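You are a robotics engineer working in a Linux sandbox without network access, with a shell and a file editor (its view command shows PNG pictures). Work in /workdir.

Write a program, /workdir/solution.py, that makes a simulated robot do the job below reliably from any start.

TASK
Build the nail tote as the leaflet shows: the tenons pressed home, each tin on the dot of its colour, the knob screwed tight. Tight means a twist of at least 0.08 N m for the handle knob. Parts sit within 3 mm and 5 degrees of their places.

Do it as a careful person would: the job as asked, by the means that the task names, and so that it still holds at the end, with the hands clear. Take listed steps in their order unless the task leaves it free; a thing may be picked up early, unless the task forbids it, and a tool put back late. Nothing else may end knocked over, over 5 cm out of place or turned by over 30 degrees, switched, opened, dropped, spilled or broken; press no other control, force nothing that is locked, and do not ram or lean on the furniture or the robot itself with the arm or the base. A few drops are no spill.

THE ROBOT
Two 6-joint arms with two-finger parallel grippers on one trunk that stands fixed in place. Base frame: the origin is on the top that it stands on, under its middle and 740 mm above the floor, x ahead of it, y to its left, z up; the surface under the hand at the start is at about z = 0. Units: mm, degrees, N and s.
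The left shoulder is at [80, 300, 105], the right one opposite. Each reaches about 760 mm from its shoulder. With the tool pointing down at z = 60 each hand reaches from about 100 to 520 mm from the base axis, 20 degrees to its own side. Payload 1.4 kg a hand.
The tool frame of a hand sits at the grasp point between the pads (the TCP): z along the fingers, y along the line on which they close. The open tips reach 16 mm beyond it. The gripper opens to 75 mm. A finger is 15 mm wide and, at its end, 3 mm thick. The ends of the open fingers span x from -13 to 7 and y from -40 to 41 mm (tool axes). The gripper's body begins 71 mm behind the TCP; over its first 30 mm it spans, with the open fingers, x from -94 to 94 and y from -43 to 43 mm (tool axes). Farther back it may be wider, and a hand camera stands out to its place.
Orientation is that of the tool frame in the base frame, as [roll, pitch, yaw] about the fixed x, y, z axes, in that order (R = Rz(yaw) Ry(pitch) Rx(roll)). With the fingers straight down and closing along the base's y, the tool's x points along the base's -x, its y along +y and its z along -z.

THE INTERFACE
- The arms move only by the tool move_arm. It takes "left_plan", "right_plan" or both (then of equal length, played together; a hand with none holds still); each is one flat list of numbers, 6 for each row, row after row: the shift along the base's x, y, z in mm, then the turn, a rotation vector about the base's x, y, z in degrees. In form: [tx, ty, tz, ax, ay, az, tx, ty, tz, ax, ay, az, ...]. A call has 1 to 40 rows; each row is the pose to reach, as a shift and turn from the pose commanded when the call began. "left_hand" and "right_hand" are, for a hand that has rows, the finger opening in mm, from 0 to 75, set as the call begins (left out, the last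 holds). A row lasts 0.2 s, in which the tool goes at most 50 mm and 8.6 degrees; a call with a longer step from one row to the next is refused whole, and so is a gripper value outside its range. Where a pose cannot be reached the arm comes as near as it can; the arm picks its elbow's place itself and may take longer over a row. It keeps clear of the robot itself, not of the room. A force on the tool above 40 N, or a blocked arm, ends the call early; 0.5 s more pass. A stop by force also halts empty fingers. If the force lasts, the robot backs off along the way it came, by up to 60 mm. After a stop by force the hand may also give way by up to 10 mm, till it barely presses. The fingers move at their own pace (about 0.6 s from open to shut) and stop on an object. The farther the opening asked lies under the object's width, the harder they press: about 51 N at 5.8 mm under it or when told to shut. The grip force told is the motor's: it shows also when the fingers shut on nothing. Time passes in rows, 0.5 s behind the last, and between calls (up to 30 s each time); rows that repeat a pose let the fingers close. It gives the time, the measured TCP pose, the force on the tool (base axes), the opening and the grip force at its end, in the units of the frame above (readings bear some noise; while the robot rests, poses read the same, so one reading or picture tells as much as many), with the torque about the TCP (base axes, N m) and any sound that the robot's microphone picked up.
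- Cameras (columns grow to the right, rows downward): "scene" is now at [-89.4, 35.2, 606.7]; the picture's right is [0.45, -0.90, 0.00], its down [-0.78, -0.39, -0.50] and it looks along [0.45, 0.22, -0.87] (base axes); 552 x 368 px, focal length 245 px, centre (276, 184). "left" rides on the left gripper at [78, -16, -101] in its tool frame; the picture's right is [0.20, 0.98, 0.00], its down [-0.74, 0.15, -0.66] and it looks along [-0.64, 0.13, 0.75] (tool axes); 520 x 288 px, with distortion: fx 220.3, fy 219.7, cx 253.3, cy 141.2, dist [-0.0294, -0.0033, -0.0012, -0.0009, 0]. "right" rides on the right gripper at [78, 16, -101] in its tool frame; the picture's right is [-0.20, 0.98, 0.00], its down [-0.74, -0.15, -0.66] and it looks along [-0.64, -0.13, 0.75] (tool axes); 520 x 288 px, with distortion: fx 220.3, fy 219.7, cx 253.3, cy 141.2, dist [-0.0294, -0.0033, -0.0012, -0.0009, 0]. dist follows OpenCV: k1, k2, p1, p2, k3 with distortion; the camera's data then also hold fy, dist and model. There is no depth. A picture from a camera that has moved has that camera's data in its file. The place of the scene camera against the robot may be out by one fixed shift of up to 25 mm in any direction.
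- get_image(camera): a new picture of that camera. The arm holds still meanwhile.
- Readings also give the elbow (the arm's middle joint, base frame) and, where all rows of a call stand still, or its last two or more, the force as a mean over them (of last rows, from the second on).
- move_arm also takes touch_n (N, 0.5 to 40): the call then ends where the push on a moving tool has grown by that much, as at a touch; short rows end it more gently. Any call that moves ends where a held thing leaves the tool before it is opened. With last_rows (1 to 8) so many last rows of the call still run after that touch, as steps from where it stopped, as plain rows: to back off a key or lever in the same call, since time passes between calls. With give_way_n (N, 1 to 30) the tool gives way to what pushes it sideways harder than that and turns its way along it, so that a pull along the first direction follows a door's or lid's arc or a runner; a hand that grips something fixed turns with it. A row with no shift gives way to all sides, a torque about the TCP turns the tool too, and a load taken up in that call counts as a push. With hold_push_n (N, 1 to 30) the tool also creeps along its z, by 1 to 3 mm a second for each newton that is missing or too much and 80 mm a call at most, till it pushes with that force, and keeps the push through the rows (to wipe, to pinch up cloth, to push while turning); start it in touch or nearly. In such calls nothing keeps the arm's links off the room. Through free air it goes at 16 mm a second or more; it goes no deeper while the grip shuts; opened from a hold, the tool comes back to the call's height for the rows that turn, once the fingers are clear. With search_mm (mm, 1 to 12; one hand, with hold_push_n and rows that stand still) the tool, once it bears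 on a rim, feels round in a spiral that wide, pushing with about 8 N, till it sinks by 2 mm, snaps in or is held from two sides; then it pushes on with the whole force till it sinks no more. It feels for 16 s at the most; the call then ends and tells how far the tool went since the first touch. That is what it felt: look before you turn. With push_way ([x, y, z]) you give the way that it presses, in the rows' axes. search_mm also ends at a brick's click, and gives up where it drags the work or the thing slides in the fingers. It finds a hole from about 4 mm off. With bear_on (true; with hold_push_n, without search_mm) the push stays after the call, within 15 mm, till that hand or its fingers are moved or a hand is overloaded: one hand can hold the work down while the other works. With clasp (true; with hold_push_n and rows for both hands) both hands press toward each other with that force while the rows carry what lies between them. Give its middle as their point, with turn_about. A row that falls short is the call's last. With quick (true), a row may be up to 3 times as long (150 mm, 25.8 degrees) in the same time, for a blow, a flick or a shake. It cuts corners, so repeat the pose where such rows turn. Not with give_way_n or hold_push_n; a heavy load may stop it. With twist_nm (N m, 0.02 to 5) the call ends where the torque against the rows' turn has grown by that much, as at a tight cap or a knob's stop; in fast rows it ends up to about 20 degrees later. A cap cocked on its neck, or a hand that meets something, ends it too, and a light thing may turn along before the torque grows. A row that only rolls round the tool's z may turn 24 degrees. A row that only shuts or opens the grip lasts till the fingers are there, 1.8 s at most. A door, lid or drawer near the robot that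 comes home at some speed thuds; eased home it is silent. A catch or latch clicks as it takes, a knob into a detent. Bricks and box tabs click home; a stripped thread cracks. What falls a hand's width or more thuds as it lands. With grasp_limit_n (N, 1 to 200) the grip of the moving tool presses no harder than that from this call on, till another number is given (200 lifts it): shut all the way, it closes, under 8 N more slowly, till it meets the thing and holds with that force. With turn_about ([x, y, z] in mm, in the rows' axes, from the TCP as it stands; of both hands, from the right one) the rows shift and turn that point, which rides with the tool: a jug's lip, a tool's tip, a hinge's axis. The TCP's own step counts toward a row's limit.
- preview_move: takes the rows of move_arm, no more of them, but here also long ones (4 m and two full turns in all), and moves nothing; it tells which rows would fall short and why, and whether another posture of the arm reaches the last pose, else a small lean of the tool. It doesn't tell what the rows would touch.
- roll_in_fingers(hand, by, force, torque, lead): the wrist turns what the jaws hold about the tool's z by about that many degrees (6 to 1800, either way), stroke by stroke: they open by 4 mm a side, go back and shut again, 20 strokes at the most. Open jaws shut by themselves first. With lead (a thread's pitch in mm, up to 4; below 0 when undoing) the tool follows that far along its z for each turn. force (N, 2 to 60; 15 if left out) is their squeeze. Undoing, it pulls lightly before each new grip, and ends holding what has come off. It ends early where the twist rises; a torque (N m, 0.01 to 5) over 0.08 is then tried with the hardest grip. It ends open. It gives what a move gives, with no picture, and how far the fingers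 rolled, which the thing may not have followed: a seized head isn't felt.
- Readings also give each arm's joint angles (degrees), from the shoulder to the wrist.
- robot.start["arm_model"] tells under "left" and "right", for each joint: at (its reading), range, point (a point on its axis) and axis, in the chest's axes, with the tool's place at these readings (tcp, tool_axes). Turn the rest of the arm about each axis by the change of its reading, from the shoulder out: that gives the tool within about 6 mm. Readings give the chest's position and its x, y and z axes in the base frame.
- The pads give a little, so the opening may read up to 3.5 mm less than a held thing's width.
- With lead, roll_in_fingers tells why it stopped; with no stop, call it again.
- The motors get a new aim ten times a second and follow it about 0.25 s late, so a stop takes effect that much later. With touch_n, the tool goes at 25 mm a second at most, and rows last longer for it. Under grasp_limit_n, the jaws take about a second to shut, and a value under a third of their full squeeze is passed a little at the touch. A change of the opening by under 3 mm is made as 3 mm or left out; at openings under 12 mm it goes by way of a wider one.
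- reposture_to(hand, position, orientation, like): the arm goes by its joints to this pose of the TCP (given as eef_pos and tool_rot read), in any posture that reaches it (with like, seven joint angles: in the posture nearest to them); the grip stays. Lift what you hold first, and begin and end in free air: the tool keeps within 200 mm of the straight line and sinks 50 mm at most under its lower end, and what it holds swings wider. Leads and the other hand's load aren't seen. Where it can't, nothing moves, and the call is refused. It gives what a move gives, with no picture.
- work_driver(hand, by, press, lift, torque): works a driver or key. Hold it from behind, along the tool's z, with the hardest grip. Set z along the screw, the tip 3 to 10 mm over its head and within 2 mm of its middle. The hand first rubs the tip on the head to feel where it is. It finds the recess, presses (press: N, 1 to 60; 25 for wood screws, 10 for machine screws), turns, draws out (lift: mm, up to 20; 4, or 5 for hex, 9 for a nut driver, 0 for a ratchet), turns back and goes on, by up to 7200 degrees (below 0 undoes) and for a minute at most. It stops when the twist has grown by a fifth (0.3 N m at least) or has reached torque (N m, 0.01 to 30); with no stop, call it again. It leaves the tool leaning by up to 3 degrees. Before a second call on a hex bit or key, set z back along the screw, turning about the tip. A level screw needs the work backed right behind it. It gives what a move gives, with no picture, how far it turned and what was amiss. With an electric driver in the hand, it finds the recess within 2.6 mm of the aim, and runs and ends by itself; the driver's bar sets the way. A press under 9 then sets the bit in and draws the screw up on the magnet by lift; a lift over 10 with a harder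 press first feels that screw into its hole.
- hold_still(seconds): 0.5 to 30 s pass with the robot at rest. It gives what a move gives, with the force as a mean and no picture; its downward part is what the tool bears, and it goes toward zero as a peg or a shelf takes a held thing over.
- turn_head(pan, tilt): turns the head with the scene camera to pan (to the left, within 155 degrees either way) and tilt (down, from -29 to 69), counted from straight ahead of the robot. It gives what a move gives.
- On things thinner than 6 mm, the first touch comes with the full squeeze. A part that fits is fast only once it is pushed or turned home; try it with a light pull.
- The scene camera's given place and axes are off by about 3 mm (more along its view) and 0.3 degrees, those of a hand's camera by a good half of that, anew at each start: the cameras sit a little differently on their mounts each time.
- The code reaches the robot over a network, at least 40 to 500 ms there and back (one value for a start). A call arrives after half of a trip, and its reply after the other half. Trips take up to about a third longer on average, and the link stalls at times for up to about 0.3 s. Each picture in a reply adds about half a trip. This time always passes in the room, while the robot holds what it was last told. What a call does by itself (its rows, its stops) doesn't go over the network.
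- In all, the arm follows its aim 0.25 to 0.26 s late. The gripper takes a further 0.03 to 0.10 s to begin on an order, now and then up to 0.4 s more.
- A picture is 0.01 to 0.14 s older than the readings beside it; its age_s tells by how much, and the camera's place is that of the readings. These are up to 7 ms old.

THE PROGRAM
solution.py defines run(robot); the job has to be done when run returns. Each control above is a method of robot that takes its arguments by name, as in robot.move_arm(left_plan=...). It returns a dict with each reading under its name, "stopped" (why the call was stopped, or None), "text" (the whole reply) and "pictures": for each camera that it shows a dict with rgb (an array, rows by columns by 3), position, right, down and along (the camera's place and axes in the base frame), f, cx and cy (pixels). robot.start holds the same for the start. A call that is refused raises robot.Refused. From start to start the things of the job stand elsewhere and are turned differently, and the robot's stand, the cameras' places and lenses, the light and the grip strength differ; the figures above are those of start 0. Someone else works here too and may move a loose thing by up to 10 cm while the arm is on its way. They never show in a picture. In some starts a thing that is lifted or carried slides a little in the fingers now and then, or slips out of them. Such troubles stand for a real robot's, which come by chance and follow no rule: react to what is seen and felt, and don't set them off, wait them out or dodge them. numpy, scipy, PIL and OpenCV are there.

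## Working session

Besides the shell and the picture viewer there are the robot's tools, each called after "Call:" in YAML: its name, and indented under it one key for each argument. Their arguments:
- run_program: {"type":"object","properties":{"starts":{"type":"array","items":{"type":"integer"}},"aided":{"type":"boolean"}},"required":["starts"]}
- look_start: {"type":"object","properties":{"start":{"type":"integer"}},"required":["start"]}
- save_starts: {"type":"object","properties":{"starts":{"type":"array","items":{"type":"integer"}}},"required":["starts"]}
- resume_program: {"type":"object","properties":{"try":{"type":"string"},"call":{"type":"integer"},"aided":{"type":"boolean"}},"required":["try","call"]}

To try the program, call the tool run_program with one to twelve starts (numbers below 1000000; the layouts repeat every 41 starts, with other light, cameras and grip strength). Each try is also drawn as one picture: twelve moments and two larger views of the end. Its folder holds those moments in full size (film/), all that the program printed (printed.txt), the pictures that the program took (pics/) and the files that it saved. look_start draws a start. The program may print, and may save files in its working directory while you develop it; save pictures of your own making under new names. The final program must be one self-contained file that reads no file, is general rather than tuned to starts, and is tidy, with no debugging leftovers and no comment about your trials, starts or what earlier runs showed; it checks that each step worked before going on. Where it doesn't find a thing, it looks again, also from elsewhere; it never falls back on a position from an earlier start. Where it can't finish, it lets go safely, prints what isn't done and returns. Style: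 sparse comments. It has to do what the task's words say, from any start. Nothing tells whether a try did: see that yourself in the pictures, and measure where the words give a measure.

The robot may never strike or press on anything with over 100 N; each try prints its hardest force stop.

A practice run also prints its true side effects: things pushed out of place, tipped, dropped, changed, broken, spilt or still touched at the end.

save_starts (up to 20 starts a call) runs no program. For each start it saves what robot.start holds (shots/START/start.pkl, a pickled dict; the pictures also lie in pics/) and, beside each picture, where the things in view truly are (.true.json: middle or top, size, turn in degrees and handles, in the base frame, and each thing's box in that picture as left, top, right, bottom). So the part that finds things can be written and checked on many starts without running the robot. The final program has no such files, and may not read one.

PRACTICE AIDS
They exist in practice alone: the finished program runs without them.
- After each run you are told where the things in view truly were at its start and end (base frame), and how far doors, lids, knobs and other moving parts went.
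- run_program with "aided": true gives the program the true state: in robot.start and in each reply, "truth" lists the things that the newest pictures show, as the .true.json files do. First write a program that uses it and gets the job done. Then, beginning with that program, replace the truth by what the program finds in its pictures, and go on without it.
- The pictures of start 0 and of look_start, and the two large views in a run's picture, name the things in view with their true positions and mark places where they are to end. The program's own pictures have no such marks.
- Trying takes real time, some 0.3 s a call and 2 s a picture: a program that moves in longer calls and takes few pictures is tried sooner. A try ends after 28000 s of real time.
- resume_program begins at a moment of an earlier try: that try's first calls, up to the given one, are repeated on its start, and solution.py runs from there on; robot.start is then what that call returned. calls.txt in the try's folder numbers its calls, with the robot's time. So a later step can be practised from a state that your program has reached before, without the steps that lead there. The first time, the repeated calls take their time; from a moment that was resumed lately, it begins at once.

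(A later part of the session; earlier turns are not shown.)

```bash
cd /workdir; cat dev/src/f_rig.py dev/src/e_room.py
```

```text
# ---------------------------------------------------------------- moving the arms

class Trouble(Exception):
    """A step did not work."""


class Blocked(Trouble):
    """An arm finds no free way."""


class Lost(Trouble):
    """A thing is not where it was thought to be."""

    def __init__(self, name):
        super().__init__(f"the {name} is not where it was")
        self.name = name


class Dropped(Lost):
    """A thing has left the fingers."""


class Arm:
    """One arm's readings and its command. The joints stick: each trails its command by a band that grows with load."""

    STIFFNESS = np.array([80, 80, 80, 10, 10, 10]) * 1000 * np.radians(1) ** 2

    def __init__(self, side):
        self.side, self.command, self.friction = side, None, np.ones(6)

    def read(self, reply, weight):
        roll, pitch, yaw = reply[self.side + "_tool_rot"]
        self.pose = pose(Rz(yaw) @ Ry(pitch) @ Rx(roll), reply[self.side + "_eef_pos"])
        self.q = ik(self.side, self.pose)
        self.opening = float(reply[self.side + "_gripper_width"])
        self.force, self.torque = (np.array(reply[f"{self.side}_ft_{k}"], float) for k in ("force", "torque"))
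        self.bias = weight * jacobian(self.side, self.q)[2] / self.STIFFNESS
        if self.command is None:
            self.command = self.pose

    @property
    def aim(self):
        return ik(self.side, self.command)

    @property
    def lag(self):
        return self.aim - self.q - self.bias

    def band(self, q):
        return self.friction * ([0.45, 0.32, 0.42, 0.83, 0.85, 0.95] + abs(burden(self.side, q)) * [0, 0.13, 0.13, 0.4, 0.5, 0])

    def lead(self, path):
        """Joint commands that draw the joints along this path in spite of their friction."""
        at, aim, out = self.q.copy(), self.aim, []
        for q in path:
            moves = abs(q - at) > 0.1
            aim = np.where(moves, q + self.bias + self.band(q) * np.sign(q - at), aim)
            at = np.where(moves, q, at)
            out.append(aim)
        return out

    def learn(self, way):
        """Adapts to the lag of the joints that have just been moving the given way."""
        miss = np.clip(self.lag * way / self.band(self.q) - 1, -0.6, 0.6) * abs(way)
        self.friction = np.clip(self.friction + 0.07 * miss, 0.6, 1.6)


class Rig:
    """The robot as the job uses it: poses are true ones, as far as the filter knows them."""

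    def __init__(self, robot):
        self.robot, self.world = robot, World()
        self.arms, self.yielding, self.snaps = {side: Arm(side) for side in SIGN}, False, 0
        self.take(robot.start)

    def take(self, reply):
        self.reply = self.listen(reply)
        for side, arm in self.arms.items():
            arm.read(reply, WEIGHT.get(self.world.kind.get(self.world.load(side)), 0.2))
            self.world.arm_moved(side, arm.q, arm.lag, arm.opening)
        return reply

    def listen(self, reply):
        self.snaps += "snap" in reply["text"]
        return reply

    def view(self, camera, picture=None, masked=True):
        view = View(camera, picture or self.listen(self.robot.get_image(camera=camera))["pictures"][camera])
        if camera in SIGN and camera not in self.world.mount:
            self.world.mount[camera] = inv(self.arms[camera].pose) @ view.read
        if masked:
            back = inv(self.world.eye(view))
            for side in SIGN:
                for hull in gripper_hulls(self.arms[side].opening):
                    view.mask(apply(back @ self.world.where(side), hull))
                if side != camera:
                    for ball in Room.arm_balls(self.world, side):
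                        if ball[3] > 10:
                            view.mask(apply(back, ball[:3]) + np.c_[circle(ball[3], n=10), np.zeros(10)])
        return view

    def send(self, side, aims, opening=None, **options):
        """Plays joint commands as rows, 40 to a call. Returns the last reply."""
        arm, poses = self.arms[side], []
        last = arm.command
        for q in aims:
            T = fk(side, np.clip(q, LIMITS[:, 0] + 0.7, LIMITS[:, 1] - 0.7))
            step = offset(inv(last) @ T)
            n = int(max(norm(step[:3]) / 46, norm(step[3:]) / 8)) + 1
            poses += [blend(last, T, (k + 1) / n) for k in range(n)]
            last = T
        while poses:
            n = next((k for k, T in enumerate(poses[:40]) if norm(vrot(T[:3, :3] @ arm.command[:3, :3].T)) > 150), 40)
            chunk, poses = self.vet(side, poses[:n]), poses[n:]
            hand = {} if opening is None else {side + "_hand": float(opening)}
            reply = self.take(self.robot.move_arm(**self.rows(side, chunk), **hand, **options))
            arm.command, stop, short = chunk[-1], reply["stopped"], "out of reach" in reply["text"]
            if stop or short:
                self.anchor()
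            load = self.world.load(side)
            if load and arm.opening < 2.5:
                raise Dropped(load)
            if short:
                self.world.shunned[side].append(arm.q)
                raise Blocked(f"the {side} arm fell short")
            if stop and "torque grew" not in stop:
                raise Trouble(stop)
        return reply

    def rows(self, side, poses):
        start = self.arms[side].command
        rows = [np.r_[T[:3, 3] - start[:3, 3], vrot(T[:3, :3] @ start[:3, :3].T)] for T in poses]
        return {side + "_plan": np.ravel(rows).tolist()}

    def vet(self, side, poses):
        """Checks rows that come near the robot itself. An idle other arm makes way for them."""
        gaps = Room(self.world, side).apart(ik(side, np.array(poses)))
        if gaps.min() > 25:
            return poses
        if gaps.min() < min(gaps[0], 6 - Room.BERTH) and self.make_way(side):
            return self.vet(side, poses)
        text = self.robot.preview_move(**self.rows(side, poses))["text"]
        short = re.search(r"fall short: row ([\d, ]+)", text)
        if not short:
            return poses
        print("  !! preview", text[:200])  #D
        rows = [int(row) for row in re.findall(r"\d+", short[1])]
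        if rows[-1] == len(rows) < len(poses):
            step = offset(inv(self.arms[side].command) @ poses[len(rows)])
            if norm(step[:3]) < 49 and norm(step[3:]) < 8.5:
                return poses[len(rows):]
        if "other arm" in text and self.make_way(side):
            return self.vet(side, poses)
        self.shun(side, ik(side, poses[rows[0] - 1]))
        raise Blocked(f"the {side} arm would meet the robot")

    def shun(self, side, q):
        """Keeps later plans off a refused posture, and off the place where it came nearest to the robot's body."""
        world, body = self.world, self.world.body[side]
        world.shunned[side].append(q)
        points, radii = Room.balls(side, np.eye(4), hand_balls(side, world.opening[side]), q)
        probes = points[:, None] + np.eye(4, 3, -1)
        gaps = np.minimum((norm(probes[:, :, None] - body[:, :3]) - body[:, 3]).min(-1), mount_gaps(probes))
        i = (gaps[:, 0] - radii).argmin()
        if gaps[i, 0] - radii[i] < 18:
            world.body[side] = np.r_[body, [[*(points[i] + unit(gaps[i, 0] - gaps[i, 1:]) * (radii[i] + 12)), 16]]]

    def make_way(self, side):
        other = OTHER[side]
        if self.yielding or self.busy(other) or self.parked(other):
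            return False
        print("  make way", other)  #D
        self.yielding = True
        try:
            self.go(other, PARKED[other])
        finally:
            self.yielding = False
        return True

    def busy(self, side):
        return self.reply[side + "_grip_force"] > 10 and self.arms[side].opening > 2.5

    def parked(self, side):
        return norm(self.miss(side, PARKED[side])) < 30

    def anchor(self):
        """Sets the commands of both arms afresh where they stand."""
        for side, arm in self.arms.items():
            arm.command = arm.pose
            with contextlib.suppress(self.robot.Refused):
                self.take(self.robot.reposture_to(hand=side, position=list(self.reply[side + "_eef_pos"]),
                                                  orientation=list(self.reply[side + "_tool_rot"]),
                                                  like=list(self.reply[side + "_joint angles"])))

    def reading_for(self, side, T):
        arm, world = self.arms[side], self.world
        back = inv(world.base(side))
        q = arm.q + ik(side, back @ T) - ik(side, back @ world.where(side))
        return q - sag(side, q) + sag(side, arm.q)

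    def follow(self, side, path, opening=None, **options):
        arm = self.arms[side]
        before = ([arm.q] + list(path))[max(0, len(path) - 3)]
        reply = self.send(side, arm.lead(path), opening, **options)
        arm.learn(np.sign(path[-1] - before) * (abs(path[-1] - before) > 0.5))
        return reply

    @staticmethod
    def easing(rows):
        """Shares of the way, row by row, for a move that starts and ends gently."""
        n = int(np.ceil(rows)) + (2 if rows > 1 else 0)
        speed = np.minimum(np.minimum(np.arange(n) + 1, n - np.arange(n) - 0.5) / 2.2, 1)
        return np.cumsum(speed) / speed.sum()

    def line(self, side, T, pace=25.0, opening=None, **options):
        """Takes the tool to pose T; the hand, or what it holds, goes straight."""
        load = self.world.load(side)
        held = self.world.value[load] if load else np.eye(4)
        start = self.world.where(side)
        step = offset(inv(start) @ T)
        shares = self.easing(max(norm(step[:3]) / pace, norm(step[3:]) / (pace / 5), 0.1))
        path = [self.reading_for(side, blend(start @ held, T @ held, t) @ inv(held)) for t in shares]
        return self.follow(side, path, opening, **options)

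    def go(self, side, T, opening=None, without=(), pace=36.0):
        """Takes the tool to pose T, round whatever is in the way."""
        width = max(opening or 0, self.arms[side].opening)
        room, alone = Room(self.world, side, width, without), Room(self.world, side, width, (OTHER[side], *without))
        start, goal = room.joints(self.world.where(side)), room.joints(T)
        if room.slack(goal) < 0 or room.gaps(goal[None])[0] < min(alone.gaps(goal[None])[0], 12):
            raise Blocked(f"the {side} arm cannot stand there")
        path, spare = room.route(start, goal)
        if spare < -5:
            raise Blocked(f"the {side} arm finds no way")
        tools = fk(side, path)
        steps = np.array([offset(inv(a) @ b) for a, b in zip(tools, tools[1:])])
        rows = np.r_[0, np.cumsum(np.maximum(norm(steps[:, :3]), 5.5 * norm(steps[:, 3:])) / pace + 1e-4)]
        timed = np.array([np.interp(self.easing(rows[-1]) * rows[-1], rows, q) for q in path.T]).T
        self.follow(side, [self.reading_for(side, room.base @ fk(side, q)) for q in timed], opening)

    def lever(self, side, point):
        """The Jacobian for a point that rides with the tool."""
        arm = self.arms[side]
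        J = jacobian(side, arm.q)
        J[:3] += np.radians(np.cross(J[3:].T, arm.pose[:3, :3] @ point)).T
        return J

    def press(self, side, force, point=(0, 0, 0), rows=4):
        """Builds up a force at a point of the tool, by letting each joint's command run ahead."""
        arm = self.arms[side]
        lag = self.lever(side, point)[:3].T @ force / Arm.STIFFNESS
        goal = arm.q + arm.bias + lag + arm.band(arm.q) * np.tanh(lag)
        return self.send(side, [arm.aim + (goal - arm.aim) * min(1, (k + 1) / rows) for k in range(rows + 1)])

    def guide(self, side, poses, forces, point):
        """Takes the tool through poses, row by row, while a point of it pushes with the given forces."""
        J = self.lever(side, point)[:3]
        aims = self.arms[side].lead([self.reading_for(side, T) for T in poses])
        return self.send(side, [aim + J.T @ force / Arm.STIFFNESS for aim, force in zip(aims, forces)])

    def relax(self, side):
        arm = self.arms[side]
        self.send(side, [arm.aim + (arm.q + arm.bias - arm.aim) * t for t in (0.5, 1)])

    def miss(self, side, T, point=(0, 0, 0)):
        """How far a point of the tool, and the tool's turn, are from where they would be at pose T."""
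        now = self.world.where(side)
        return np.r_[apply(T, point) - apply(now, point), vrot(T[:3, :3] @ now[:3, :3].T)]

    def settle(self, side, T, within=0.7, point=(0, 0, 0), weights=(1, 1, 0.4, 1, 1, 1), tries=5):
        """Closes the last millimetre, with as few joints as will do."""
        arm, weights = self.arms[side], np.array(weights, float)
        for _ in range(tries):
            miss = self.miss(side, T, point) * weights
            if norm(miss) < within:
                return True
            J = self.lever(side, point) * weights[:, None]
            best = (np.inf, None)
            for free in itertools.product((False, True), repeat=6):
                free = np.array(free)
                step = np.zeros(6)
                step[free] = np.linalg.lstsq(J[:, free], miss, rcond=None)[0]
                cost = norm(J @ step - miss) ** 2 + (0.13 * norm(J.T[free])) @ (0.13 * norm(J.T[free]))
                best = min(best, (cost, step), key=lambda b: b[0])
            step, band = best[1], arm.band(arm.q)
            way = np.sign(step)
            lag = arm.lag * way
            ahead = np.where(lag > 0.3 * band, np.clip(lag, 0.7 * lag + 0.3 * band, 1.6 * band + 1.2), band)
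            ahead += np.minimum(0.85 * abs(step), 3) + World.PLAY * (1 - np.tanh(3 * lag))
            self.send(side, [np.where(step == 0, arm.aim, arm.q + arm.bias + way * ahead)] * 2)
        return norm(self.miss(side, T, point) * weights) < within

    def grip(self, side, opening, **options):
        self.send(side, [self.arms[side].aim] * 4, opening, **options)
        return self.arms[side].opening


# ---------------------------------------------------------------- keeping clear

PARKED = {side: pose(down(55 * s, 25), [218, 530 * s, 235]) for side, s in SIGN.items()}
# Balls (x, z, radius) that fill the upper arm, the forearm and the wrist, from the far joint of each.
LIMBS = ([(0, 0, 48), (0, -60, 40)],
         [(0, 0, 46), (-8, -40, 46), (-20, -85, 40), (-30, -130, 40), (-40, -175, 42), (-45, -215, 46)],
         [(-4, -45, 44), (0, -5, 34), (-40, -2, 34), (-70, -3, 36)])


def hand_balls(side, opening):
    """Balls (x, y, z, radius) that fill a hand, in its tool frame."""
    balls = []
    for z in (14.5, 9, 2, -6, -15, -26, -39, -53):
        r = np.interp(-z, [-16, 4, 16, 38, 60], [3, 6, 9, 18, 26]) / 2
        back = np.interp(-z, [-14, 20, 62], [-9, -37, -90])
        for x in np.linspace(back + r, 6.5 - r, 4):
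            balls += [[x, s * (opening / 2 + r), z, r] for s in (-1, 1)]
    wide = max(43, opening / 2 + 14) - 8
    balls += [[x, y * wide, z, 8] for x in np.linspace(-86, 0, 5) for y in (-1, -0.5, 0, 0.5, 1) for z in (-71, -93)]
    balls += [[-44, 0, z, 31] for z in (-115, -145)]
    lens = np.array([80, -16 * SIGN[side], -104])
    balls += [[*((1 - t) * np.array([-15, 0, -116]) + t * lens - [0, 0, 6 * t]), 7] for t in np.linspace(0, 0.85, 7)]
    return np.array(balls + [[*lens, 20]], float)


class Room:
    """The free space around one arm and what it holds, with everything else as it stands now.

    Things named in without are left out; the other arm, if named there, counts as parked. It also stands at
    the tool poses in later. With sight, the line from the camera to the fingertips has to stay free as well.
    """

    FAR, CRUISE, BERTH = 40.0, 72.0, 22.0

    def __init__(self, world, side, opening=None, without=(), loaded=True, later=(), sight=False, berth=BERTH):
        self.side, self.base, self.shunned = side, world.base(side), world.shunned[side]
        self.hand = hand_balls(side, world.opening[side] if opening is None else opening)
        if sight:
            lens = world.mount[side][:3, 3]
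            self.hand = np.r_[self.hand, [[*(lens + t * ([0, 0, 14] - lens)), 3] for t in np.linspace(0.2, 0.8, 9)]]
        load = world.load(side)
        if load and loaded:
            bulk = SHAPES[world.kind[load]].bulk
            self.hand = np.r_[self.hand, np.c_[apply(world.value[load], bulk), np.zeros(len(bulk))]]
        self.solids = []
        for name, solid, T in world.solids():
            if name != load and name not in without:
                corners = apply(T, solid.corners)
                self.solids.append((solid, inv(T), corners.min(0) - self.FAR, corners.max(0) + self.FAR))
        other = OTHER[side]
        stands = [PARKED[other] if other in without else world.where(other), *later]
        self.robot = np.vstack([world.body[side], *(self.arm_balls(world, other, T) + [0, 0, 0, berth] for T in stands)])
        self.own, self.zero = np.arange(len(self.robot)) < len(world.body[side]), world.value[side + " zero"]

    @classmethod
    def arm_balls(cls, world, side, T=None):
        hand = hand_balls(side, world.opening[side])
        q = ik(side, inv(world.base(side)) @ (world.where(side) if T is None else T))
        return np.column_stack(cls.balls(side, world.base(side), np.r_[hand[hand[:, 3] > 10], hand[::3]], q))

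    @staticmethod
    def balls(side, base, hand, q):
        T, (shoulder, elbow, wrist, knuckle) = links(side, q)
        across = unit(np.cross(elbow - shoulder, wrist - elbow))
        limbs = []
        for (a, b), balls in zip(((shoulder, elbow), (elbow, wrist), (wrist, knuckle)), LIMBS):
            along = unit(b - a)
            limbs += [b + x * np.cross(across, along) + z * along for x, z, _ in balls]
        points = np.concatenate([hand[:, :3] @ back_turn(T[..., :3, :3]) + T[..., None, :3, 3],
                                 np.stack(limbs, -2)], -2)
        return apply(base, points), np.r_[hand[:, 3], [r for balls in LIMBS for _, _, r in balls]]

    def gaps(self, q, fine=False):
        """For each set of true joint angles: the least gap to any thing, and to the table.

        With fine, gaps at the fingertips count for more, as these can be placed exactly.
        """
        points, radii = self.balls(self.side, self.base, self.hand, q)
        P, r = points.reshape(-1, 3), np.broadcast_to(radii, points.shape[:-1]).ravel()
        gap = np.full(len(P), self.FAR)
        x, y, z = np.ascontiguousarray(P.T)
        for solid, back, low, high in self.solids:
            i = np.flatnonzero(z - r < high[2])
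            i = i[(x[i] + r[i] > low[0]) & (x[i] - r[i] < high[0])]
            i = i[(y[i] + r[i] > low[1]) & (y[i] - r[i] < high[1])]
            if len(i):
                gap[i] = np.minimum(gap[i], solid.distance(apply(back, P[i])) - r[i])
        gain = np.ones(len(radii))
        if fine:
            gain[:len(self.hand)] = np.interp(self.hand[:, 2], [-55, -10, 10], [1, 3, 4])
        gap, height = gap.reshape(points.shape[:-1]) * gain, (points[..., 2] - radii) * gain
        return np.minimum(gap.min(-1), self.apart(q - self.zero, 0.45 if fine else 1)), height.min(-1)

    def apart(self, q, care=1):
        """The least gap to the rest of the robot at these joint readings; less care draws that to its body toward 5."""
        points, radii = self.balls(self.side, np.eye(4), self.hand, q)
        few = np.flatnonzero((np.arange(len(radii)) % 3 == 0) | (radii > 10))
        A, B = points[..., few, :], self.robot[:, :3]
        apart = np.sqrt(np.maximum((A * A).sum(-1)[..., None] + (B * B).sum(1) - 2 * A @ B.T, 0))
        apart = (apart - radii[few, None]).min(-2) - self.robot[:, 3]
        body = np.minimum(apart[..., self.own].min(-1), (mount_gaps(points) - radii).min(-1))
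        return np.minimum(apart[..., ~self.own].min(-1), 5 + (body - 5) * care)

    def spare(self, P):
        """How far these points are from all things."""
        gaps = [solid.distance(apply(back, P)) for solid, back, _, _ in self.solids] + [mount_gaps(P)]
        return np.min(gaps + [norm(P - ball[:3]) - ball[3] for ball in self.robot], 0)

    def joints(self, T):
        return ik(self.side, inv(self.base) @ T)

    def slack(self, Q):
        """Degrees left to the joint limits and to postures that the robot has refused."""
        return np.min([slack(Q)] + [abs(Q - q).max(-1) - 5 for q in self.shunned], 0)

    def ease(self, *stages):
        """How well the arm takes each run of tool poses: the least of its gaps in mm and its slack in like measure."""
        Q = self.joints(np.array(stages))
        ease = np.array(np.minimum(3 * self.slack(Q).min(0) - 3, self.FAR))
        for q in Q:
            if (ease > 0).any():
                gap, height = self.gaps(q[ease > 0], True)
                ease[ease > 0] = np.minimum(ease[ease > 0], np.minimum(gap, 2 * height))
        return ease

    def route(self, start, goal, margin=22.0):
        """A smooth path between two postures, bent away from whatever is near, and the gap it has to spare."""
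        t = np.linspace(0, 1, 26)[:, None]
        t = t * t * (3 - 2 * t) * 0.4 + t * 0.6
        bends = np.c_[3 * t * (1 - t) ** 2, 3 * t * t * (1 - t)]
        straight, (end_gaps, end_heights) = start + (goal - start) * t, self.gaps(np.array([start, goal]))
        room = min(3.0, self.slack(start), self.slack(goal))

        def judge(pulls):
            Q = straight + bends @ pulls
            tools = fk(self.side, Q)[..., :3, 3]
            away = np.stack([norm(tools - tools[:, :1]), norm(tools - tools[:, -1:])], -1)
            gap, height = self.gaps(Q)
            short = np.maximum(np.minimum((end_gaps + 0.2 * away).min(-1), margin) - gap,
                               (np.minimum((end_heights + 0.4 * away).min(-1), self.CRUISE) - height) / 2)
            short = np.maximum(short, 0) + 5 * np.maximum(room - self.slack(Q), 0)
            length = norm(np.diff(tools, axis=1)).sum(1) + 2 * norm(np.diff(Q, axis=1)).sum(1)
            return length + 12 * short.sum(1) + 60 * short.max(1), short.max(1), np.minimum(gap, height).min(1)

        random = np.random.default_rng(len(self.shunned))
        best = np.zeros((2, 6))
        cost, short, gap = (v[0] for v in judge(best[None]))
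        for k in range(50):
            if short < 1 + k / 6:
                break
            size = np.array([22, 25, 22, 28, 18, 25]) * random.choice([0.15, 0.4, 1.0], (20, 1, 1))
            pulls = best * (k > 2) + size * (random.normal(size=(20, 2, 6)) + random.normal(size=(20, 1, 6)))
            results = judge(pulls)
            i = results[0].argmin()
            if results[0][i] < cost:
                best, (cost, short, gap) = pulls[i], (v[i] for v in results)
        return straight + bends @ best, gap - min(*end_gaps, *end_heights, 10)
```

```bash
cd /workdir; cut -c1-170 runs/054_start54/log.txt | head -50; echo ......; cut -c1-170 runs/054_start48/log.txt | head -60; cat dev/dbg.py dev/ex19.py
```

```text
== CK finding the parts call 0 pic 0 t 0.0
  see 1 s floor 0.85
  see 2 s long 0.71 side1 0.58 side2 0.69 cross1 0.58 cross2 0.62 end1 0.66 end2 0.66 rod 0.42
  see 3 s black 0.78
  see 4 s orange 0.78
  see 5 s red 0.77
  see 6 s yellow 0.82
  see 7 s blue 0.80
  see 8 s knob 0.86
  see 9 s floor 0.85
  see 10 s long 0.71 side1 0.55 side2 0.68 cross1 0.61 cross2 0.62 end1 0.68 end2 0.70 rod 0.39
  see 11 s black 0.74
  see 12 s orange 0.79
  see 13 s red 0.80
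  see 14 s yellow 0.83
  see 15 s blue 0.76
  see 16 s knob 0.89
  see 17 r white 0.56
  see 18 l floor 0.80 long 0.69 side1 0.78 cross1 0.44 cross2 0.44 end1 0.70 rod 0.27 red 0.48 yellow 0.50 blue 0.61 knob 0.72
  see 19 l floor 0.64 long 0.68 side1 0.65 side2 0.22 cross1 0.49 cross2 0.47 end1 0.39 end2 0.54 rod 0.79 black 0.51 orange 0.03 red 0.49 white 0.39
  see 20 r floor 0.74 long 0.82 side1 0.87 side2 0.48 cross1 0.62 cross2 0.70 end1 0.64 end2 0.49 rod 0.39
  see 21 r floor 0.80 long 0.75 side1 0.80 side2 0.40 cross1 0.53 cross2 0.45 end1 0.54 rod 0.42
  see 22 s floor 0.84 long 0.66 side1 0.57 side2 0.70 cross1 0.63 cross2 0.65 end1 0.69 end2 0.73 rod 0.40 black 0.77 orange 0.79 red 0.77 yellow 0.87 blue 0.80 knob 0.85
== CK floor call 25 pic 22 t 60.8
  see 23 l floor 0.75
  see 24 l floor 0.73
  pick floor left [  1.5   0.9 -13.3] [-0.7 -0.2  1.5] [-0.2 -0.6  0.8] 39.1
  grip left 0 53.3 60.1
  see 25 l floor 0.74 long 0.31 cross1 0.53 cross2 0.53 end1 0.44 end2 0.22 rod 0.40
  put floor [ 0.2 -1.1  0.7  0.  -0.1 -0.3]
  grip left 59.0 57.4 0.1
  see 26 l floor 0.78 cross1 0.56 cross2 0.51 end1 0.50 rod 0.39
== CK cross 1 call 46 pic 26 t 97.5
  see 27 l floor 0.78 long 0.61 side1 0.67 side2 0.66 cross1 0.53 cross2 0.56 end1 0.49 end2 0.54 rod 0.36
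  see 28 l floor 0.73 long 0.65 side1 0.64 side2 0.73 cross1 0.40 cross2 0.53 end1 0.53 end2 0.56 rod 0.41
  pick cross 1 left [  0.5  -0.5 -23.5] [1.2 0.6 1.7] [-0.6  0.7 -0.9] 36.0
  grip left 0 7.2 60.1
  see 29 l floor 0.84 long 0.68 side1 0.68 cross1 0.51 cross2 0.52 end1 0.49 end2 0.49 rod 0.38
  see 30 r floor 0.78 long 0.83 side1 0.82 side2 0.68 cross1 0.52 end1 0.45 end2 0.54 rod 0.45
  see 31 l floor 0.82 long 0.60 side1 0.72 cross1 0.62 cross2 0.57 end1 0.45 end2 0.40 rod 0.39
  see 32 r floor 0.77 long 0.70 side1 0.81 side2 0.69 cross1 0.35 end1 0.52 end2 0.36 rod 0.37
  tenon (1, -1, 1) [-0.9 -0.9 -1.8] [-3.6  2.8 16.6  0.4  5.6 -0.4]
  see 33 l floor 0.86 long 0.49 side1 0.65 side2 0.58 cross1 0.13 cross2 0.54 end1 0.41 end2 0.72 rod 0.44
  see 34 r floor 0.79 long 0.80 side1 0.82 side2 0.75 cross1 0.35 cross2 0.00 end1 0.58 end2 0.53 rod 0.33
  tenon (1, 1, 1) [-0.1 -0.4 -0.6] [-1.6  1.9 16.9 -0.4  6.3  0.6]
  see 35 l floor 0.81 long 0.80 side1 0.77 cross1 0.18 cross2 0.49 end1 0.51 rod 0.46
  see 36 r floor 0.79 long 0.80 side1 0.83 side2 0.72 cross1 0.38 cross2 0.15 end1 0.47 end2 0.51 rod 0.32
  tenon (-1, 1, 1) [ 5.4  5.6  6.3  5.1 -0.2  0.5] [-8.5  4.8 12.5  1.   0.7 -0.6]
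  see 37 l floor 0.78 long 0.68 side1 0.80 cross1 0.25 cross2 0.57 end1 0.57 end2 0.53 rod 0.50
  see 38 r floor 0.76 long 0.77 side1 0.79 side2 0.76 cross1 0.37 end1 0.64 end2 0.37 rod 0.39
......
== CK finding the parts call 0 pic 0 t 0.0
  see 1 s floor 0.92
  see 2 s long 0.62 side1 0.63 side2 0.64 cross1 0.61 cross2 0.40 end1 0.35 end2 0.08 rod 0.42
  see 3 s white 0.59
  see 4 s black 0.81
  see 5 s orange 0.68
  see 6 s red 0.78
  see 7 s yellow 0.77
  see 8 s blue 0.80
  see 9 s knob 0.90
  see 10 s floor 0.91
  see 11 s long 0.78 side1 0.50 side2 0.73 cross1 0.71 cross2 0.67 end1 0.68 end2 0.68 rod 0.51
  see 12 s white 0.55
  see 13 s black 0.83
  see 14 s orange 0.66
  see 15 s red 0.83
  see 16 s yellow 0.79
  see 17 s blue 0.80
  see 18 s knob 0.88
  see 19 l floor 0.73 long 0.59 side1 0.55 side2 0.28 cross1 0.48 cross2 0.67 rod 0.21 white 0.15 black 0.50 yellow 0.37 blue 0.53 knob 0.40
  see 20 l floor 0.65 long 0.62 side1 0.67 side2 0.14 cross1 0.43 cross2 0.52 end1 0.43 end2 0.42 rod 0.32 white 0.27 red 0.51 blue 0.49
  see 21 r floor 0.76 long 0.77 side1 0.75 side2 0.52 cross1 0.64 cross2 0.56 end1 0.51 end2 0.34 rod 0.45 orange 0.00
  see 22 r floor 0.88 long 0.76 side1 0.74 side2 0.57 cross1 0.52 cross2 0.64 end1 0.64 end2 0.64 rod 0.44 white 0.24
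  see 23 s floor 0.90 long 0.74 side1 0.51 side2 0.65 cross1 0.70 cross2 0.70 end1 0.68 end2 0.69 rod 0.52 white 0.55 black 0.77 orange 0.67 red 0.84 yellow 0.78 blue 0.8
== CK floor call 18 pic 23 t 49.0
  aside knob right 15.8 [ -1.5   0.   19.    0.  180.    0. ] [ 180. -160.    0.    0.    0.   45.]
  see 24 r floor 0.76 side1 0.46 side2 0.44 knob 0.43
  see 25 r floor 0.72 side2 0.52 knob 0.44
  pick knob right [  1.    0.5 -21.5] [0.8 0.9 0. ] [0.8 0.9 0. ] 15.8
  grip right 0 26.6 53.2
  see 26 r floor 0.83 cross1 0.60 cross2 0.71 end1 0.59 end2 0.50 knob 0.80
  put knob [-3.6 -0.1  0.2  0.1  0.8 -0.3]
  grip right 37.0 37.6 0.1
  see 27 r floor 0.81 cross1 0.45 knob 0.62
  see 28 l floor 0.75 cross1 0.38 rod 0.30
  see 29 l floor 0.74 cross1 0.37 rod 0.39
  pick floor left [ -0.1  -0.6 -14.6] [ 0.2 -0.7  0.6] [ 0.2 -0.7  0.6] 39.1
  grip left 0 53.2 54.3
  see 30 l floor 0.73 long 0.30 cross1 0.51 cross2 0.45 end1 0.42 end2 0.40 rod 0.30
  put floor [-0.3  0.   1.4  0.  -0.2  0.1]
  grip left 59.0 59.3 0.1
  see 31 l floor 0.71 cross1 0.48 cross2 0.38 end1 0.36 rod 0.43
== CK cross 1 call 60 pic 31 t 109.7
  see 32 l floor 0.71 long 0.58 side1 0.63 side2 0.62 cross1 0.31 cross2 0.56 end1 0.46 end2 0.45 rod 0.25
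  see 33 l floor 0.64 long 0.58 side1 0.61 side2 0.72 cross1 0.30 cross2 0.55 end1 0.54 end2 0.61 rod 0.46
  pick cross 1 left [  0.2   0.7 -22.7] [-0.3  0.5  0.7] [-0.3  0.5  0.7] 36.8
  grip left 0 7.2 53.9
  see 34 l floor 0.78 side1 0.37 cross1 0.53 cross2 0.47 end1 0.41 end2 0.57 rod 0.34
  see 35 r floor 0.72 long 0.68 side1 0.60 side2 0.50 cross1 0.60 end1 0.59 end2 0.56
  see 36 l floor 0.74 cross1 0.53 cross2 0.52 end1 0.39 end2 0.55 rod 0.35
  see 37 r floor 0.73 long 0.68 side1 0.59 side2 0.49 cross1 0.62 end1 0.64 end2 0.59
  tenon (1, -1, 1) [ 0.8  4.   4.2  3.9  9.8 10.7] [ 1.5 -2.6  2.3 -0.6  0.1 -0.1]
  grip left 21.0 21.3 0.0
  see 38 l floor 0.74 cross1 0.44 cross2 0.43 end1 0.41 end2 0.53 rod 0.33
  see 39 r floor 0.70 long 0.67 side1 0.50 side2 0.49 cross1 0.41 cross2 0.72 end1 0.61 end2 0.44 rod 0.46
  lift 0.6632372805604766
  see 40 l floor 0.74 long 0.73 side1 0.60 side2 0.56 cross1 0.28
  press cross 1 17 1
== CK cross 2 call 103 pic 40 t 170.4
  see 41 l long 0.43 side1 0.57 side2 0.63 cross2 0.33 end1 0.36 end2 0.60 rod 0.09

# ---- development helpers
import pickle, time
np.set_printoptions(precision=1,suppress=True,linewidth=200)
NPIC=[0]; NERR=[0]; SNAP=[True]; VERB=[False]
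def notes(r): return [l for l in r['text'].split('\n') if l and not l.startswith(('left_','right_','chest','head','clock','left joints','right joints'))]
def snap(w,v,names,tag=''):
    k=2; im=cv2.resize(v.rgb,None,fx=k,fy=k,interpolation=cv2.INTER_CUBIC)
    for o in w.outlines(v,names).values():
        for u in v.pixel(o.points): cv2.circle(im,(int((u[0]+.5)*k),int((u[1]+.5)*k)),0,(0,255,255),-1)
    cv2.imwrite('o%03d_%s.jpg'%(NPIC[0],v.camera[0]),(im if v.camera=='scene' else im[::-1,::-1])[...,::-1],[1,90])
_observe=World.observe
def observe(self,view,names,*a,**k):
    NPIC[0]+=1
    pickle.dump((self.__dict__,{n:v for n,v in view.__dict__.items() if n not in ('image','slopes','rgb','free')},cv2.imencode('.png',np.dstack([view.rgb,view.free]))[1],list(names),a),open('s%03d.pkl'%NPIC[0],'wb'))
    r=_observe(self,view,names,*a,**k); print('  see',NPIC[0],view.camera[0],' '.join('%s %.2f'%(n.replace(' ',''),v) for n,v in r.items()))
    if SNAP[0]: snap(self,view,names)
    return r
World.observe=observe
_take=Rig.take
def take(self,reply):
    if reply.get('stopped') or ('heard' in reply['text'] and 'heard: snap' not in reply['text']) or 'reach' in reply['text'] or 'short' in reply['text']: 
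        NERR[0]+=1; print('  !! t=%.0f'%reply['clock'],reply.get('stopped') or '',[n.replace('out of reach, approached as far as the arm can','')[:160] for n in notes(reply)])
        if NERR[0]>40: raise SystemError
    return _take(self,reply)
Rig.take=take
def from_truth(w,truth,sig=1.5):
    for t in truth:
        n=t['name']; c=np.array(t['centre']); s=[sig,sig,.1,.1,.1,sig]
        if n=='tote floor': w.put('floor',pose(Rz(t['yaw']),c+[0,0,7]),s,kind='floor')
        elif n=='long divider':
            w.put('racks',shift(c[0],c[1],0),[sig,sig,.1,.05,.05,.3])
            for m,T in RACKED.items(): w.put(m,T,[1,.7,.3,1.5,.1,.4],'racks',m.split()[0])
        elif n.endswith('tin'): w.put(n.split()[0],pose(p=c-[0,0,29]),s,kind='tin')
        elif n=='handle knob': w.put('knob',pose(p=c-[0,0,11]),s,kind='knob')
def calib(job):
    w=job.world; c=w.where('floor')[:3,3]
    for s,views in (('left',((-40,10,230),(0,30,200))),('right',((75,35,260),(45,20,220)))):
        for yaw,tilt,d in views:
            job.watch(s,[c],yaw,tilt,d); job.look(s,*w.kind)
        job.park(s)
def begin(robot):
    job=Job(robot); rig,w=job.rig,job.world; from_truth(w,robot.start['truth'])
    for s in SIGN:
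        w.observe_fingers(rig.view(s,robot.start['pictures'][s],False)); rig.anchor(s)
    return job,rig,w
import sys,atexit
_out=open('log.txt','w'); _print=print
def print(*a,**k):
    _print(*a,file=_out,flush=True,**k)
    if a and any(str(a[0]).lstrip().startswith(p) for p in ('TROUBLE','>>')): _print(' '.join(map(str,a))[:150 if '>>' in a[0] else 70])

import traceback
def guarded(f):
    def run(robot):
        try: f(robot)
        except Exception as e:
            print(traceback.format_exc()); _print('CRASH',repr(e)[:100],[ (t.name,t.lineno) for t in traceback.extract_tb(e.__traceback__)][-4:])
    return run
import glob
CALLS=[0]
class Counted:
    def __init__(s,r): s.r=r; s.start=r.start; s.Refused=r.Refused
    def __getattr__(s,k):
        f=getattr(s.r,k)
        def g(*a,**kw):
            CALLS[0]+=1; r=f(*a,**kw)
            if k=='get_image' and r.get('truth'):
                TRUTH[0]=r['truth']
                for t in r['truth']:
                    if t['name'] not in ('tote side','tote end','cross divider'): LAST[t['name']]=t
            return r
        return g
def ck(job,tag):
    print('== CK',tag,'call',CALLS[0],'pic',NPIC[0],'t',job.rig.reply['clock'])
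    extra={k:v for k,v in job.__dict__.items() if k not in ('rig','world','view','plans','backdrop') and not callable(v)}
    if job.backdrop: extra['bd']=({k:v for k,v in job.backdrop[0].__dict__.items() if k not in ('image','slopes')},job.backdrop[1])
    extra['plans']={s:dict(p.__dict__,next=None,grasp=p.grasp.__dict__) for s,p in job.plans.items()}
    pickle.dump((job.world.__dict__,{s:a.__dict__ for s,a in job.rig.arms.items()},CALLS[0],extra),open('ck_%s.pkl'%tag.replace(' ',''),'wb'))
def restore(robot,run,tag):
    job=Build(Counted(robot)); d,arms,CALLS[0],extra=pickle.load(open(glob.glob('/workdir/runs/%s*/ck_%s.pkl'%(run,tag))[0],'rb'))
    job.world.__dict__.update(d); job.__dict__.update({k:v for k,v in extra.items() if k!='plans'})
    if 'bd' in extra: v=View.__new__(View); v.__dict__.update(extra['bd'][0]); job.backdrop=v,extra['bd'][1]
    for s,p in extra.get('plans',{}).items():
        g=Grasp.__new__(Grasp); g.__dict__.update(p['grasp']); job.plans[s]=Plan(0); job.plans[s].__dict__.update(p,grasp=g)
    for s in arms: job.rig.arms[s].__dict__.update({k:v for k,v in arms[s].items() if k!='band'})
    return job,job.rig,job.world
_send=Rig.send; _fr=open('fric.pkl','wb')
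def send(self,side,aims,*a,**k):
    arm=self.arms[side]; q0=arm.q.copy(); st=(arm.friction.copy(),arm.bias.copy(),arm.aim); r=_send(self,side,aims,*a,**k)
    pickle.dump((side,q0,np.array(aims),arm.aim,arm.q,st,self.world.load(side),sys._getframe(1).f_code.co_name,sys._getframe(2).f_code.co_name,arm.force),_fr); _fr.flush(); return r
Rig.send=send
_grip=Rig.grip
def grip(self,side,opening,**k):
    r=_grip(self,side,opening,**k); print('  grip',side,opening,r,self.reply[side+'_grip_force']); 
    if VERB[0]: self.view(side)
    return r
Rig.grip=grip

TRUTH=[[]]; LAST={}
def check(job,tag):
    if 'handle knob' in LAST and 'tote end' in [t['name'] for t in TRUTH[0]]:
        w=job.world; k=np.array(LAST['handle knob']['centre']); e=min((np.array(t['centre']) for t in TRUTH[0] if t['name']=='tote end'),key=lambda c:norm(c-k))
        R=w.where('floor')[:3,:3]; est=apply(w.where('knob'),[0,0,11])-apply(w.where('end 1'),[0,0,71])
        print('  check',tag,NPIC[0],(est-(k-e))@R)
def verdict(job):
    job.rig.view('scene'); T=TRUTH[0]; F=[t for t in T if t['name']=='tote floor']
    if not F: return
    c=np.array(F[0]['centre']); R=job.world.where('floor')[:3,:3]; out=[]
    for t in T:
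        p=(np.array(t['centre'])-c)@R-[0,0,7]; n=t['name']
        if n.endswith('tin'): e=p-[*DOTS[n.split()[0]],29]
        elif n=='handle rod': e=p-[0,0,130]
        elif n=='handle knob': e=p-[114,0,130]
        elif n=='long divider': e=p-[0,0,20]
        elif n=='tote side': e=abs(p)-[0,58,20]
        elif n=='tote end': e=abs(p)-[96,0,71]
        elif n=='cross divider': e=abs(p)-[31,0,14]
        else: continue
        out.append('%s %.1f'%(n.split()[0 if n[0] not in 'ht' else 1][:3],norm(e)))
    print('>> verdict',' '.join(out))

def truth_of(job,name):
    key={'cross':'cross divider','end':'tote end','side':'tote side','long':'long divider','rod':'handle rod','knob':'handle knob','floor':'tote floor'}.get(name.split()[0],name+' nail tin')
    c=[t for t in TRUTH[0] if t['name']==key] or ([LAST[key]] if key in LAST else [])
    w=job.world; C=SHAPES[w.kind[name]].points; m=apply(w.where(name),(C.min(0)+C.max(0))/2)
    return m,(min(c,key=lambda t:norm(t['centre']-m)) if c else None)
def report(job,name):
    m,t=truth_of(job,name); T=job.world.where(name)
    print('>> found',name,m,'tilt %.0f'%np.degrees(np.arccos(np.clip(T[2,2],-1,1))),'t %.0f'%job.rig.reply['clock'],*((np.array(t['centre'])-m,t['tilt']) if t else ()))
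_hunt=Hands.hunt; _add=Search.add; HP=[]
def add(self,view,*a): HP.append(NPIC[0]); return _add(self,view,*a)
Search.add=add
def hunt(self,name,near,seeds):
    HP.clear()
    try: return _hunt(self,name,near,seeds)
    finally:
        m,t=truth_of(self,name)
        if t and HP: pickle.dump((name,near,list(HP),t['centre'],t['tilt']),open('h%03d.pkl'%HP[0],'wb'))
Hands.hunt=hunt
@guarded
def run(robot):
    job=Build(Counted(robot)); w=job.world
    try:
        for tag,step in job.steps():
            ck(job,tag); job.attempt(step)
        ck(job,'done'); print('>> DONE',job.rig.reply['clock'])
    finally:
        job.withdraw(); verdict(job)
```

```bash
cd /workdir; grep -v '^  see\|^  grip' runs/054_start54/log.txt | cut -c1-150 | sed -n 1,60p; echo ....; grep -v '^  see\|^  grip' runs/054_start48/log.txt | cut -c1-150 | sed -n 8,90p
```

```text
== CK finding the parts call 0 pic 0 t 0.0
== CK floor call 25 pic 22 t 60.8
  pick floor left [  1.5   0.9 -13.3] [-0.7 -0.2  1.5] [-0.2 -0.6  0.8] 39.1
  put floor [ 0.2 -1.1  0.7  0.  -0.1 -0.3]
== CK cross 1 call 46 pic 26 t 97.5
  pick cross 1 left [  0.5  -0.5 -23.5] [1.2 0.6 1.7] [-0.6  0.7 -0.9] 36.0
  tenon (1, -1, 1) [-0.9 -0.9 -1.8] [-3.6  2.8 16.6  0.4  5.6 -0.4]
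  tenon (1, 1, 1) [-0.1 -0.4 -0.6] [-1.6  1.9 16.9 -0.4  6.3  0.6]
  tenon (-1, 1, 1) [ 5.4  5.6  6.3  5.1 -0.2  0.5] [-8.5  4.8 12.5  1.   0.7 -0.6]
  tenon (-1, -1, 1) [ 2.5  5.4  3.8  5.6 -0.5  0. ] [-4.9 -5.1 13.1 -1.2  0.5 -0.1]
  tenon (1, -1, 1) [-1.2 -1.4 -2.2] [-2.3 -4.5 16.7 -0.9  5.5 -0.2]
  tenon (1, 1, 1) [ 0.1 -1.1 -0.4] [-2.8  0.5 17.1 -0.2  6.3  0.5]
  tenon (-1, 1, 1) [ 4.2  5.6  6.4  2.9 -0.7 -0.1] [-7.3  3.4 13.2  0.2  1.1 -0. ]
  TROUBLE the cross 1 does not go in 44 [('fit_panel', 2194), ('insert_panel', 2225)]
  tenon (1, -1, 1) [-1.4 -2.  -2.7] [-5.6 -2.5 17.4 -0.1  6.  -0.4]
  tenon (1, 1, 1) [-0.5 -1.2 -1. ] [-3.6  0.4 17.3 -0.4  6.1  0. ]
  tenon (-1, -1, 1) [ 4.3  4.3  4.1  5.4 -0.7  0.1] [-6.3 -5.2 12.9 -1.2  0.6 -0.1]
  tenon (-1, 1, 1) [ 6.1  5.8  5.6  4.6 -0.9  0.2] [-8.6  3.9 13.   0.8  1.  -0.4]
  tenon (1, -1, 1) [-1.6 -1.9 -2.9] [-4.2  1.  17.4  0.1  5.7 -0.2]
  tenon (1, 1, 1) [-1.5 -1.8 -1.5] [-3.1 -0.2 17.9 -0.6  6.2  0.4]
  tenon (-1, -1, 1) [ 5.7  5.   5.3  5.6 -0.5  0.2] [-4.8 -5.6 13.  -1.5  0.6 -0.3]
  TROUBLE the cross 1 does not go in 61 [('fit_panel', 2194), ('insert_panel', 2225)]
  tenon (1, -1, 1) [-2.3 -1.6 -2.8] [-1.5 -3.9 17.2 -0.7  4.9 -0.1]
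  tenon (1, 1, 1) [-1.4 -1.7 -1.6] [-3.4 -0.2 18.3 -0.6  6.3  0. ]
  tenon (-1, -1, 1) [ 5.4  3.4  2.7  3.2 -0.8  0.3] [-6.3 -3.6 12.9 -1.   0.7 -0.5]
  tenon (-1, 1, 1) [ 5.1  3.7  3.8  1.8 -1.  -0.1] [-8.4  1.9 13.2  0.5  1.3 -0.4]
  tenon (1, -1, 1) [-2.5 -2.1 -2.8] [-2.2  0.2 17.2  0.   4.7 -0.2]
  tenon (1, 1, 1) [-1.  -0.9 -1.7] [-2.4 -2.9 18.3 -1.1  6.3  0.2]
  tenon (-1, -1, 1) [ 5.6  4.1  3.   3.4 -0.4  0.5] [-4.8 -2.4 13.2 -1.1  0.6 -0.2]
  TROUBLE the cross 1 does not go in 78 [('fit_panel', 2194), ('insert_panel', 2225)]
  tenon (1, -1, 1) [-2.1 -1.6 -2.6] [-1.1  1.7 16.8  0.3  5.1 -0. ]
  tenon (1, 1, 1) [-1.  -1.7 -1.6] [-4.1  0.8 17.8 -0.   6.   0.2]
  tenon (-1, -1, 1) [ 5.3  6.7  5.6  3.8 -1.   0.1] [-8.  -0.3 13.4  0.   1.1 -0.5]
  tenon (-1, 1, 1) [ 5.5  4.4  4.4  2.2 -0.1  0.9] [-6.8 -0.3 12.7 -0.   0.8 -0.6]
  tenon (1, -1, 1) [-2.5 -3.1 -4. ] [-3.9 -4.1 18.3 -0.8  5.6  0.4]
  tenon (1, 1, 1) [-1.6 -2.2 -1.8] [-4.4 -0.3 18.5 -0.6  6.4 -0.1]
  tenon (-1, -1, 1) [ 6.8  4.1  3.6  4.4 -0.7  0.1] [-6.3 -4.  13.2 -0.9  1.  -0.5]
  TROUBLE the cross 1 does not go in 95 [('fit_panel', 2194), ('insert_panel', 2225)]
  tenon (1, -1, 1) [-2.6 -2.6 -3.5] [-3.6 -2.8 18.2 -0.4  5.7  0.1]
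  tenon (1, 1, 1) [-2.8 -2.2 -2.7] [-3.1  0.6 19.7 -0.5  6.6  0.1]
  tenon (-1, -1, 1) [ 6.   5.2  4.   5.1 -1.1 -0.4] [-8.4 -4.  13.4 -0.9  1.2 -0.5]
  tenon (-1, 1, 1) [ 7.5  6.2  6.3  5.1 -1.1 -0.2] [-8.4  3.1 13.3  0.6  1.3 -0.5]
  tenon (1, -1, 1) [-2.9 -3.2 -4.1] [-5.1  2.6 18.7  0.9  5.8 -0. ]
  tenon (1, 1, 1) [-2.2 -3.  -2.8] [-4.6 -2.  19.6 -0.8  6.3 -0.2]
  tenon (-1, -1, 1) [ 7.3  4.4  4.5  4.5 -0.9  0. ] [-7.9 -1.1 13.5 -0.1  1.2 -0.7]
  TROUBLE the cross 1 does not go in 112 [('fit_panel', 2194), ('insert_panel', 2225)]
  tenon (1, -1, 1) [-2.5 -2.2 -3.2] [-2.9 -2.  17.8 -0.1  5.5  0. ]
  tenon (1, 1, 1) [-2.6 -2.6 -2.7] [-3.  -1.2 19.1 -0.9  6.1 -0.1]
  tenon (-1, -1, 1) [ 7.5  5.5  5.   4.4 -0.4  0.9] [-8.1 -1.9 12.8 -0.4  0.9 -0.6]
  tenon (-1, 1, 1) [7.5 5.7 5.2 2.2 0.4 0.8] [-9.9  1.4 11.9  0.4  1.9 -0.6]
  tenon (1, -1, 1) [-1.2 -1.9 -2.9] [-4.5 -3.7 17.4 -0.6  6.  -0. ]
  tenon (1, 1, 1) [-1.8 -2.3 -2. ] [-2.   1.6 18.9  0.   6.  -0.3]
  tenon (-1, -1, 1) [ 6.7  6.2  4.8  5.  -0.1  0.5] [-8.7 -2.5 12.8 -0.2  1.4 -0.7]
  TROUBLE the cross 1 does not go in 129 [('fit_panel', 2194), ('insert_panel', 2225)]
  tenon (1, -1, 1) [-3.4 -3.6 -3.9] [-0.8  0.8 18.2  0.7  4.7 -0. ]
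  tenon (1, 1, 1) [-3.1 -3.5 -3.6] [-3.8 -1.8 20.1 -1.   6.2 -0.1]
  tenon (-1, -1, 1) [ 3.2  7.   5.3  4.9 -1.   0.2] [-8.  -3.8 13.2 -0.6  1.3 -0.6]
  tenon (-1, 1, 1) [ 6.3  6.8  6.   1.9 -0.4  0.7] [-8.6  2.3 12.6  0.4  0.9 -0.5]
  tenon (1, -1, 1) [-3.6 -4.5 -4.9] [-5.2  0.2 20.   0.5  6.  -0. ]
  tenon (1, 1, 1) [-3.5 -4.4 -3.5] [-3.2 -0.3 20.2 -0.3  5.9 -0.3]
....
== CK cross 1 call 60 pic 31 t 109.7
  pick cross 1 left [  0.2   0.7 -22.7] [-0.3  0.5  0.7] [-0.3  0.5  0.7] 36.8
  tenon (1, -1, 1) [ 0.8  4.   4.2  3.9  9.8 10.7] [ 1.5 -2.6  2.3 -0.6  0.1 -0.1]
  lift 0.6632372805604766
  press cross 1 17 1
== CK cross 2 call 103 pic 40 t 170.4
  pick cross 2 left [ -0.7   0.3 -22.4] [0.4 1.  0.5] [0.4 1.  0.5] 13.7
  tenon (1, 1, 1) [ 1.6  4.7  6.2  3.6 10.6 10.5] [0.4 3.  1.8 0.4 0.1 0.3]
  lift 1.4656676634332886
  press cross 2 17 1
== CK end 1 call 140 pic 49 t 232.1
  pick end 1 left [  9.1  -0.4 -37.4] [-1.8  1.8  1.1] [-0.1 -0.5 -0.5] 19.6
  tenon (-1, -1, 1) [ 0.4  5.9  3.8  5.  10.9 10.2] [-3.2 -5.3  1.6 -1.   0.3 -0.4]
  lift 1.3606867272657663
  press end 1 17 1
== CK end 2 call 187 pic 58 t 294.5
  pick end 2 left [  5.6  -0.3 -35. ] [-0.2  0.2 -0.5] [-0.2  0.2 -0.5] 18.6
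  tenon (1, -1, 1) [ 1.   5.4  4.4  3.3 10.2 10.8] [ 2.4 -0.8  1.5 -0.3 -0.3 -0.2]
  lift 1.3049028094502335
  press end 2 17 1
== CK long call 224 pic 67 t 349.0
  pick long left [  0.7   1.6 -19.6] [-0.  -1.   1.1] [-0.  -1.   1.1] 6.6
  notch [ 0.5 -2.3 42.2 -0.7 -0.1 -0.8] [-1.   0.8 11.3  0.3  0.2  0.1]
  lift -0.020500006016729654
== CK side 1 call 260 pic 75 t 402.1
  pick side 1 left [  0.7  -1.8 -18.4] [1.3 1.  0.2] [1.4 1.1 2.3] 12.1
  notch [-0.4 -0.5 43.3  0.1  0.2 -0.1] [-0.3 -1.4 18.5 -0.1  0.3 -0.3]
  notch [ 0.1 -0.2 22.3 -0.1  0.5 -0.1] [ 0.2  0.6 -0.5  0.4  0.  -0.4]
  lift 0.39011652748304093
== CK side 2 call 296 pic 85 t 449.3
  pick side 2 left [  0.3  -1.6 -21.5] [-0.6  0.3 -3.3] [-0.2  0.3  0.4] 15.3
  notch [ 0.4  1.  43.8  0.4 -0.7 -0.7] [ 0.7 -0.5 -0.5 -0.   0.1 -0.1]
  lift 0.19222639742290767
== CK white tin call 328 pic 93 t 502.6
  tin right 11.8 37.0
  pick white right [  5.4   5.4 -20.2] [-0.9 -0.1  1.1] [-0.9 -0.1  1.1] 11.8
  make way left
  set [  8.1 -17.3   4.5  -2.3  -3.5   0.2] [-15.6  10.9]
== CK black tin call 381 pic 103 t 570.3
  tin right 17.9 20.0
  pick black right [  3.4   2.7 -23.5] [ 1.  -1.2  0.5] [ 1.  -2.1 -0.1] 17.9
  set [ 0.4 -0.3  0.4  0.4 -0.4 -5.2] [-0.   0.5]
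== CK orange tin call 414 pic 111 t 614.6
  tin left 12.0 37.0
  pick orange left [  3.6  -6.5 -21.8] [0.3 0.7 0.8] [0.3 0.7 0.8] 12.0
  set [ 0.9  0.2  1.1  0.5 -0.2 -0.6] [ 0.9 -0.3]
== CK red tin call 443 pic 119 t 660.2
  tin right 12.0 42.0
  pick red right [  7.5   4.7 -20.8] [-0.   0.2  0.8] [-0.   0.2  0.8] 12.0
  held up [ 46.3   5.6  71.3   2.8 -10.7  -1.7]
  held up [40.8  8.8 70.2  2.8 -9.5 -0.5]
  held up [40.5  7.9 71.2  2.7 -9.8 -0.8]
  held up [43.  10.6 65.1  2.5 -9.8 -0.1]
  held up [38.6  7.9 66.8  3.  -9.2 -0.8]
  TROUBLE the red tin is held up 129 [('set_tin', 2082), ('place_tin', 2097), ('lower_tin', 2128)]
  tin right 9.6 42.0
  held up [10.4  8.5 49.9  1.1 -3.7  0.6]
  held up [10.2  7.9 50.   1.2 -3.5  0.6]
  held up [ 9.3  4.8 49.4  0.7 -3.3 -0. ]
  held up [10.   6.2 49.7  1.1 -3.3  0.3]
  held up [ 9.6  4.6 49.7  0.8 -3.5  0.5]
  TROUBLE the red tin is held up 137 [('set_tin', 2082), ('place_tin', 2097), ('lower_tin', 2128)]
  tin right 9.6 42.0
  held up [ 8.6  3.3 49.5  0.3 -3.2  0.9]
  held up [ 9.8  3.3 50.2  0.5 -3.5  0.3]
  held up [ 8.2  4.  49.6 -0.  -3.1  0.9]
  held up [ 8.8  2.9 50.2 -0.  -3.2 -0.1]
  held up [ 8.8 -0.3 49.2  0.2 -3.2 -0.4]
  TROUBLE the red tin is held up 145 [('set_tin', 2082), ('place_tin', 2097), ('lower_tin', 2128)]
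  tin right 9.6 42.0
  held up [ 7.4  5.2 49.3  0.5 -3.1  0.6]
  held up [ 9.2  2.8 49.9 -0.  -3.5  0.1]
  held up [ 9.7 -1.1 49.8  0.1 -3.6 -0.5]
  held up [ 9.4  3.  49.9  0.7 -3.6  0.1]
  held up [ 8.3  3.4 49.6  0.3 -3.2  0.6]
  TROUBLE the red tin is held up 153 [('set_tin', 2082), ('place_tin', 2097), ('lower_tin', 2128)]
  tin right 9.6 42.0
  held up [ 8.8  2.6 49.8 -0.  -3.4  0.2]
  held up [ 8.9  3.2 50.   0.1 -3.6  0.4]
  held up [ 8.2  2.4 49.2  0.2 -3.2  0.1]
  held up [ 8.8  2.1 50.  -0.3 -3.6  0.5]
  held up [ 8.8 -1.  49.1  0.1 -3.2 -0.3]
  TROUBLE the red tin is held up 163 [('set_tin', 2082), ('place_tin', 2097), ('lower_tin', 2128)]
```

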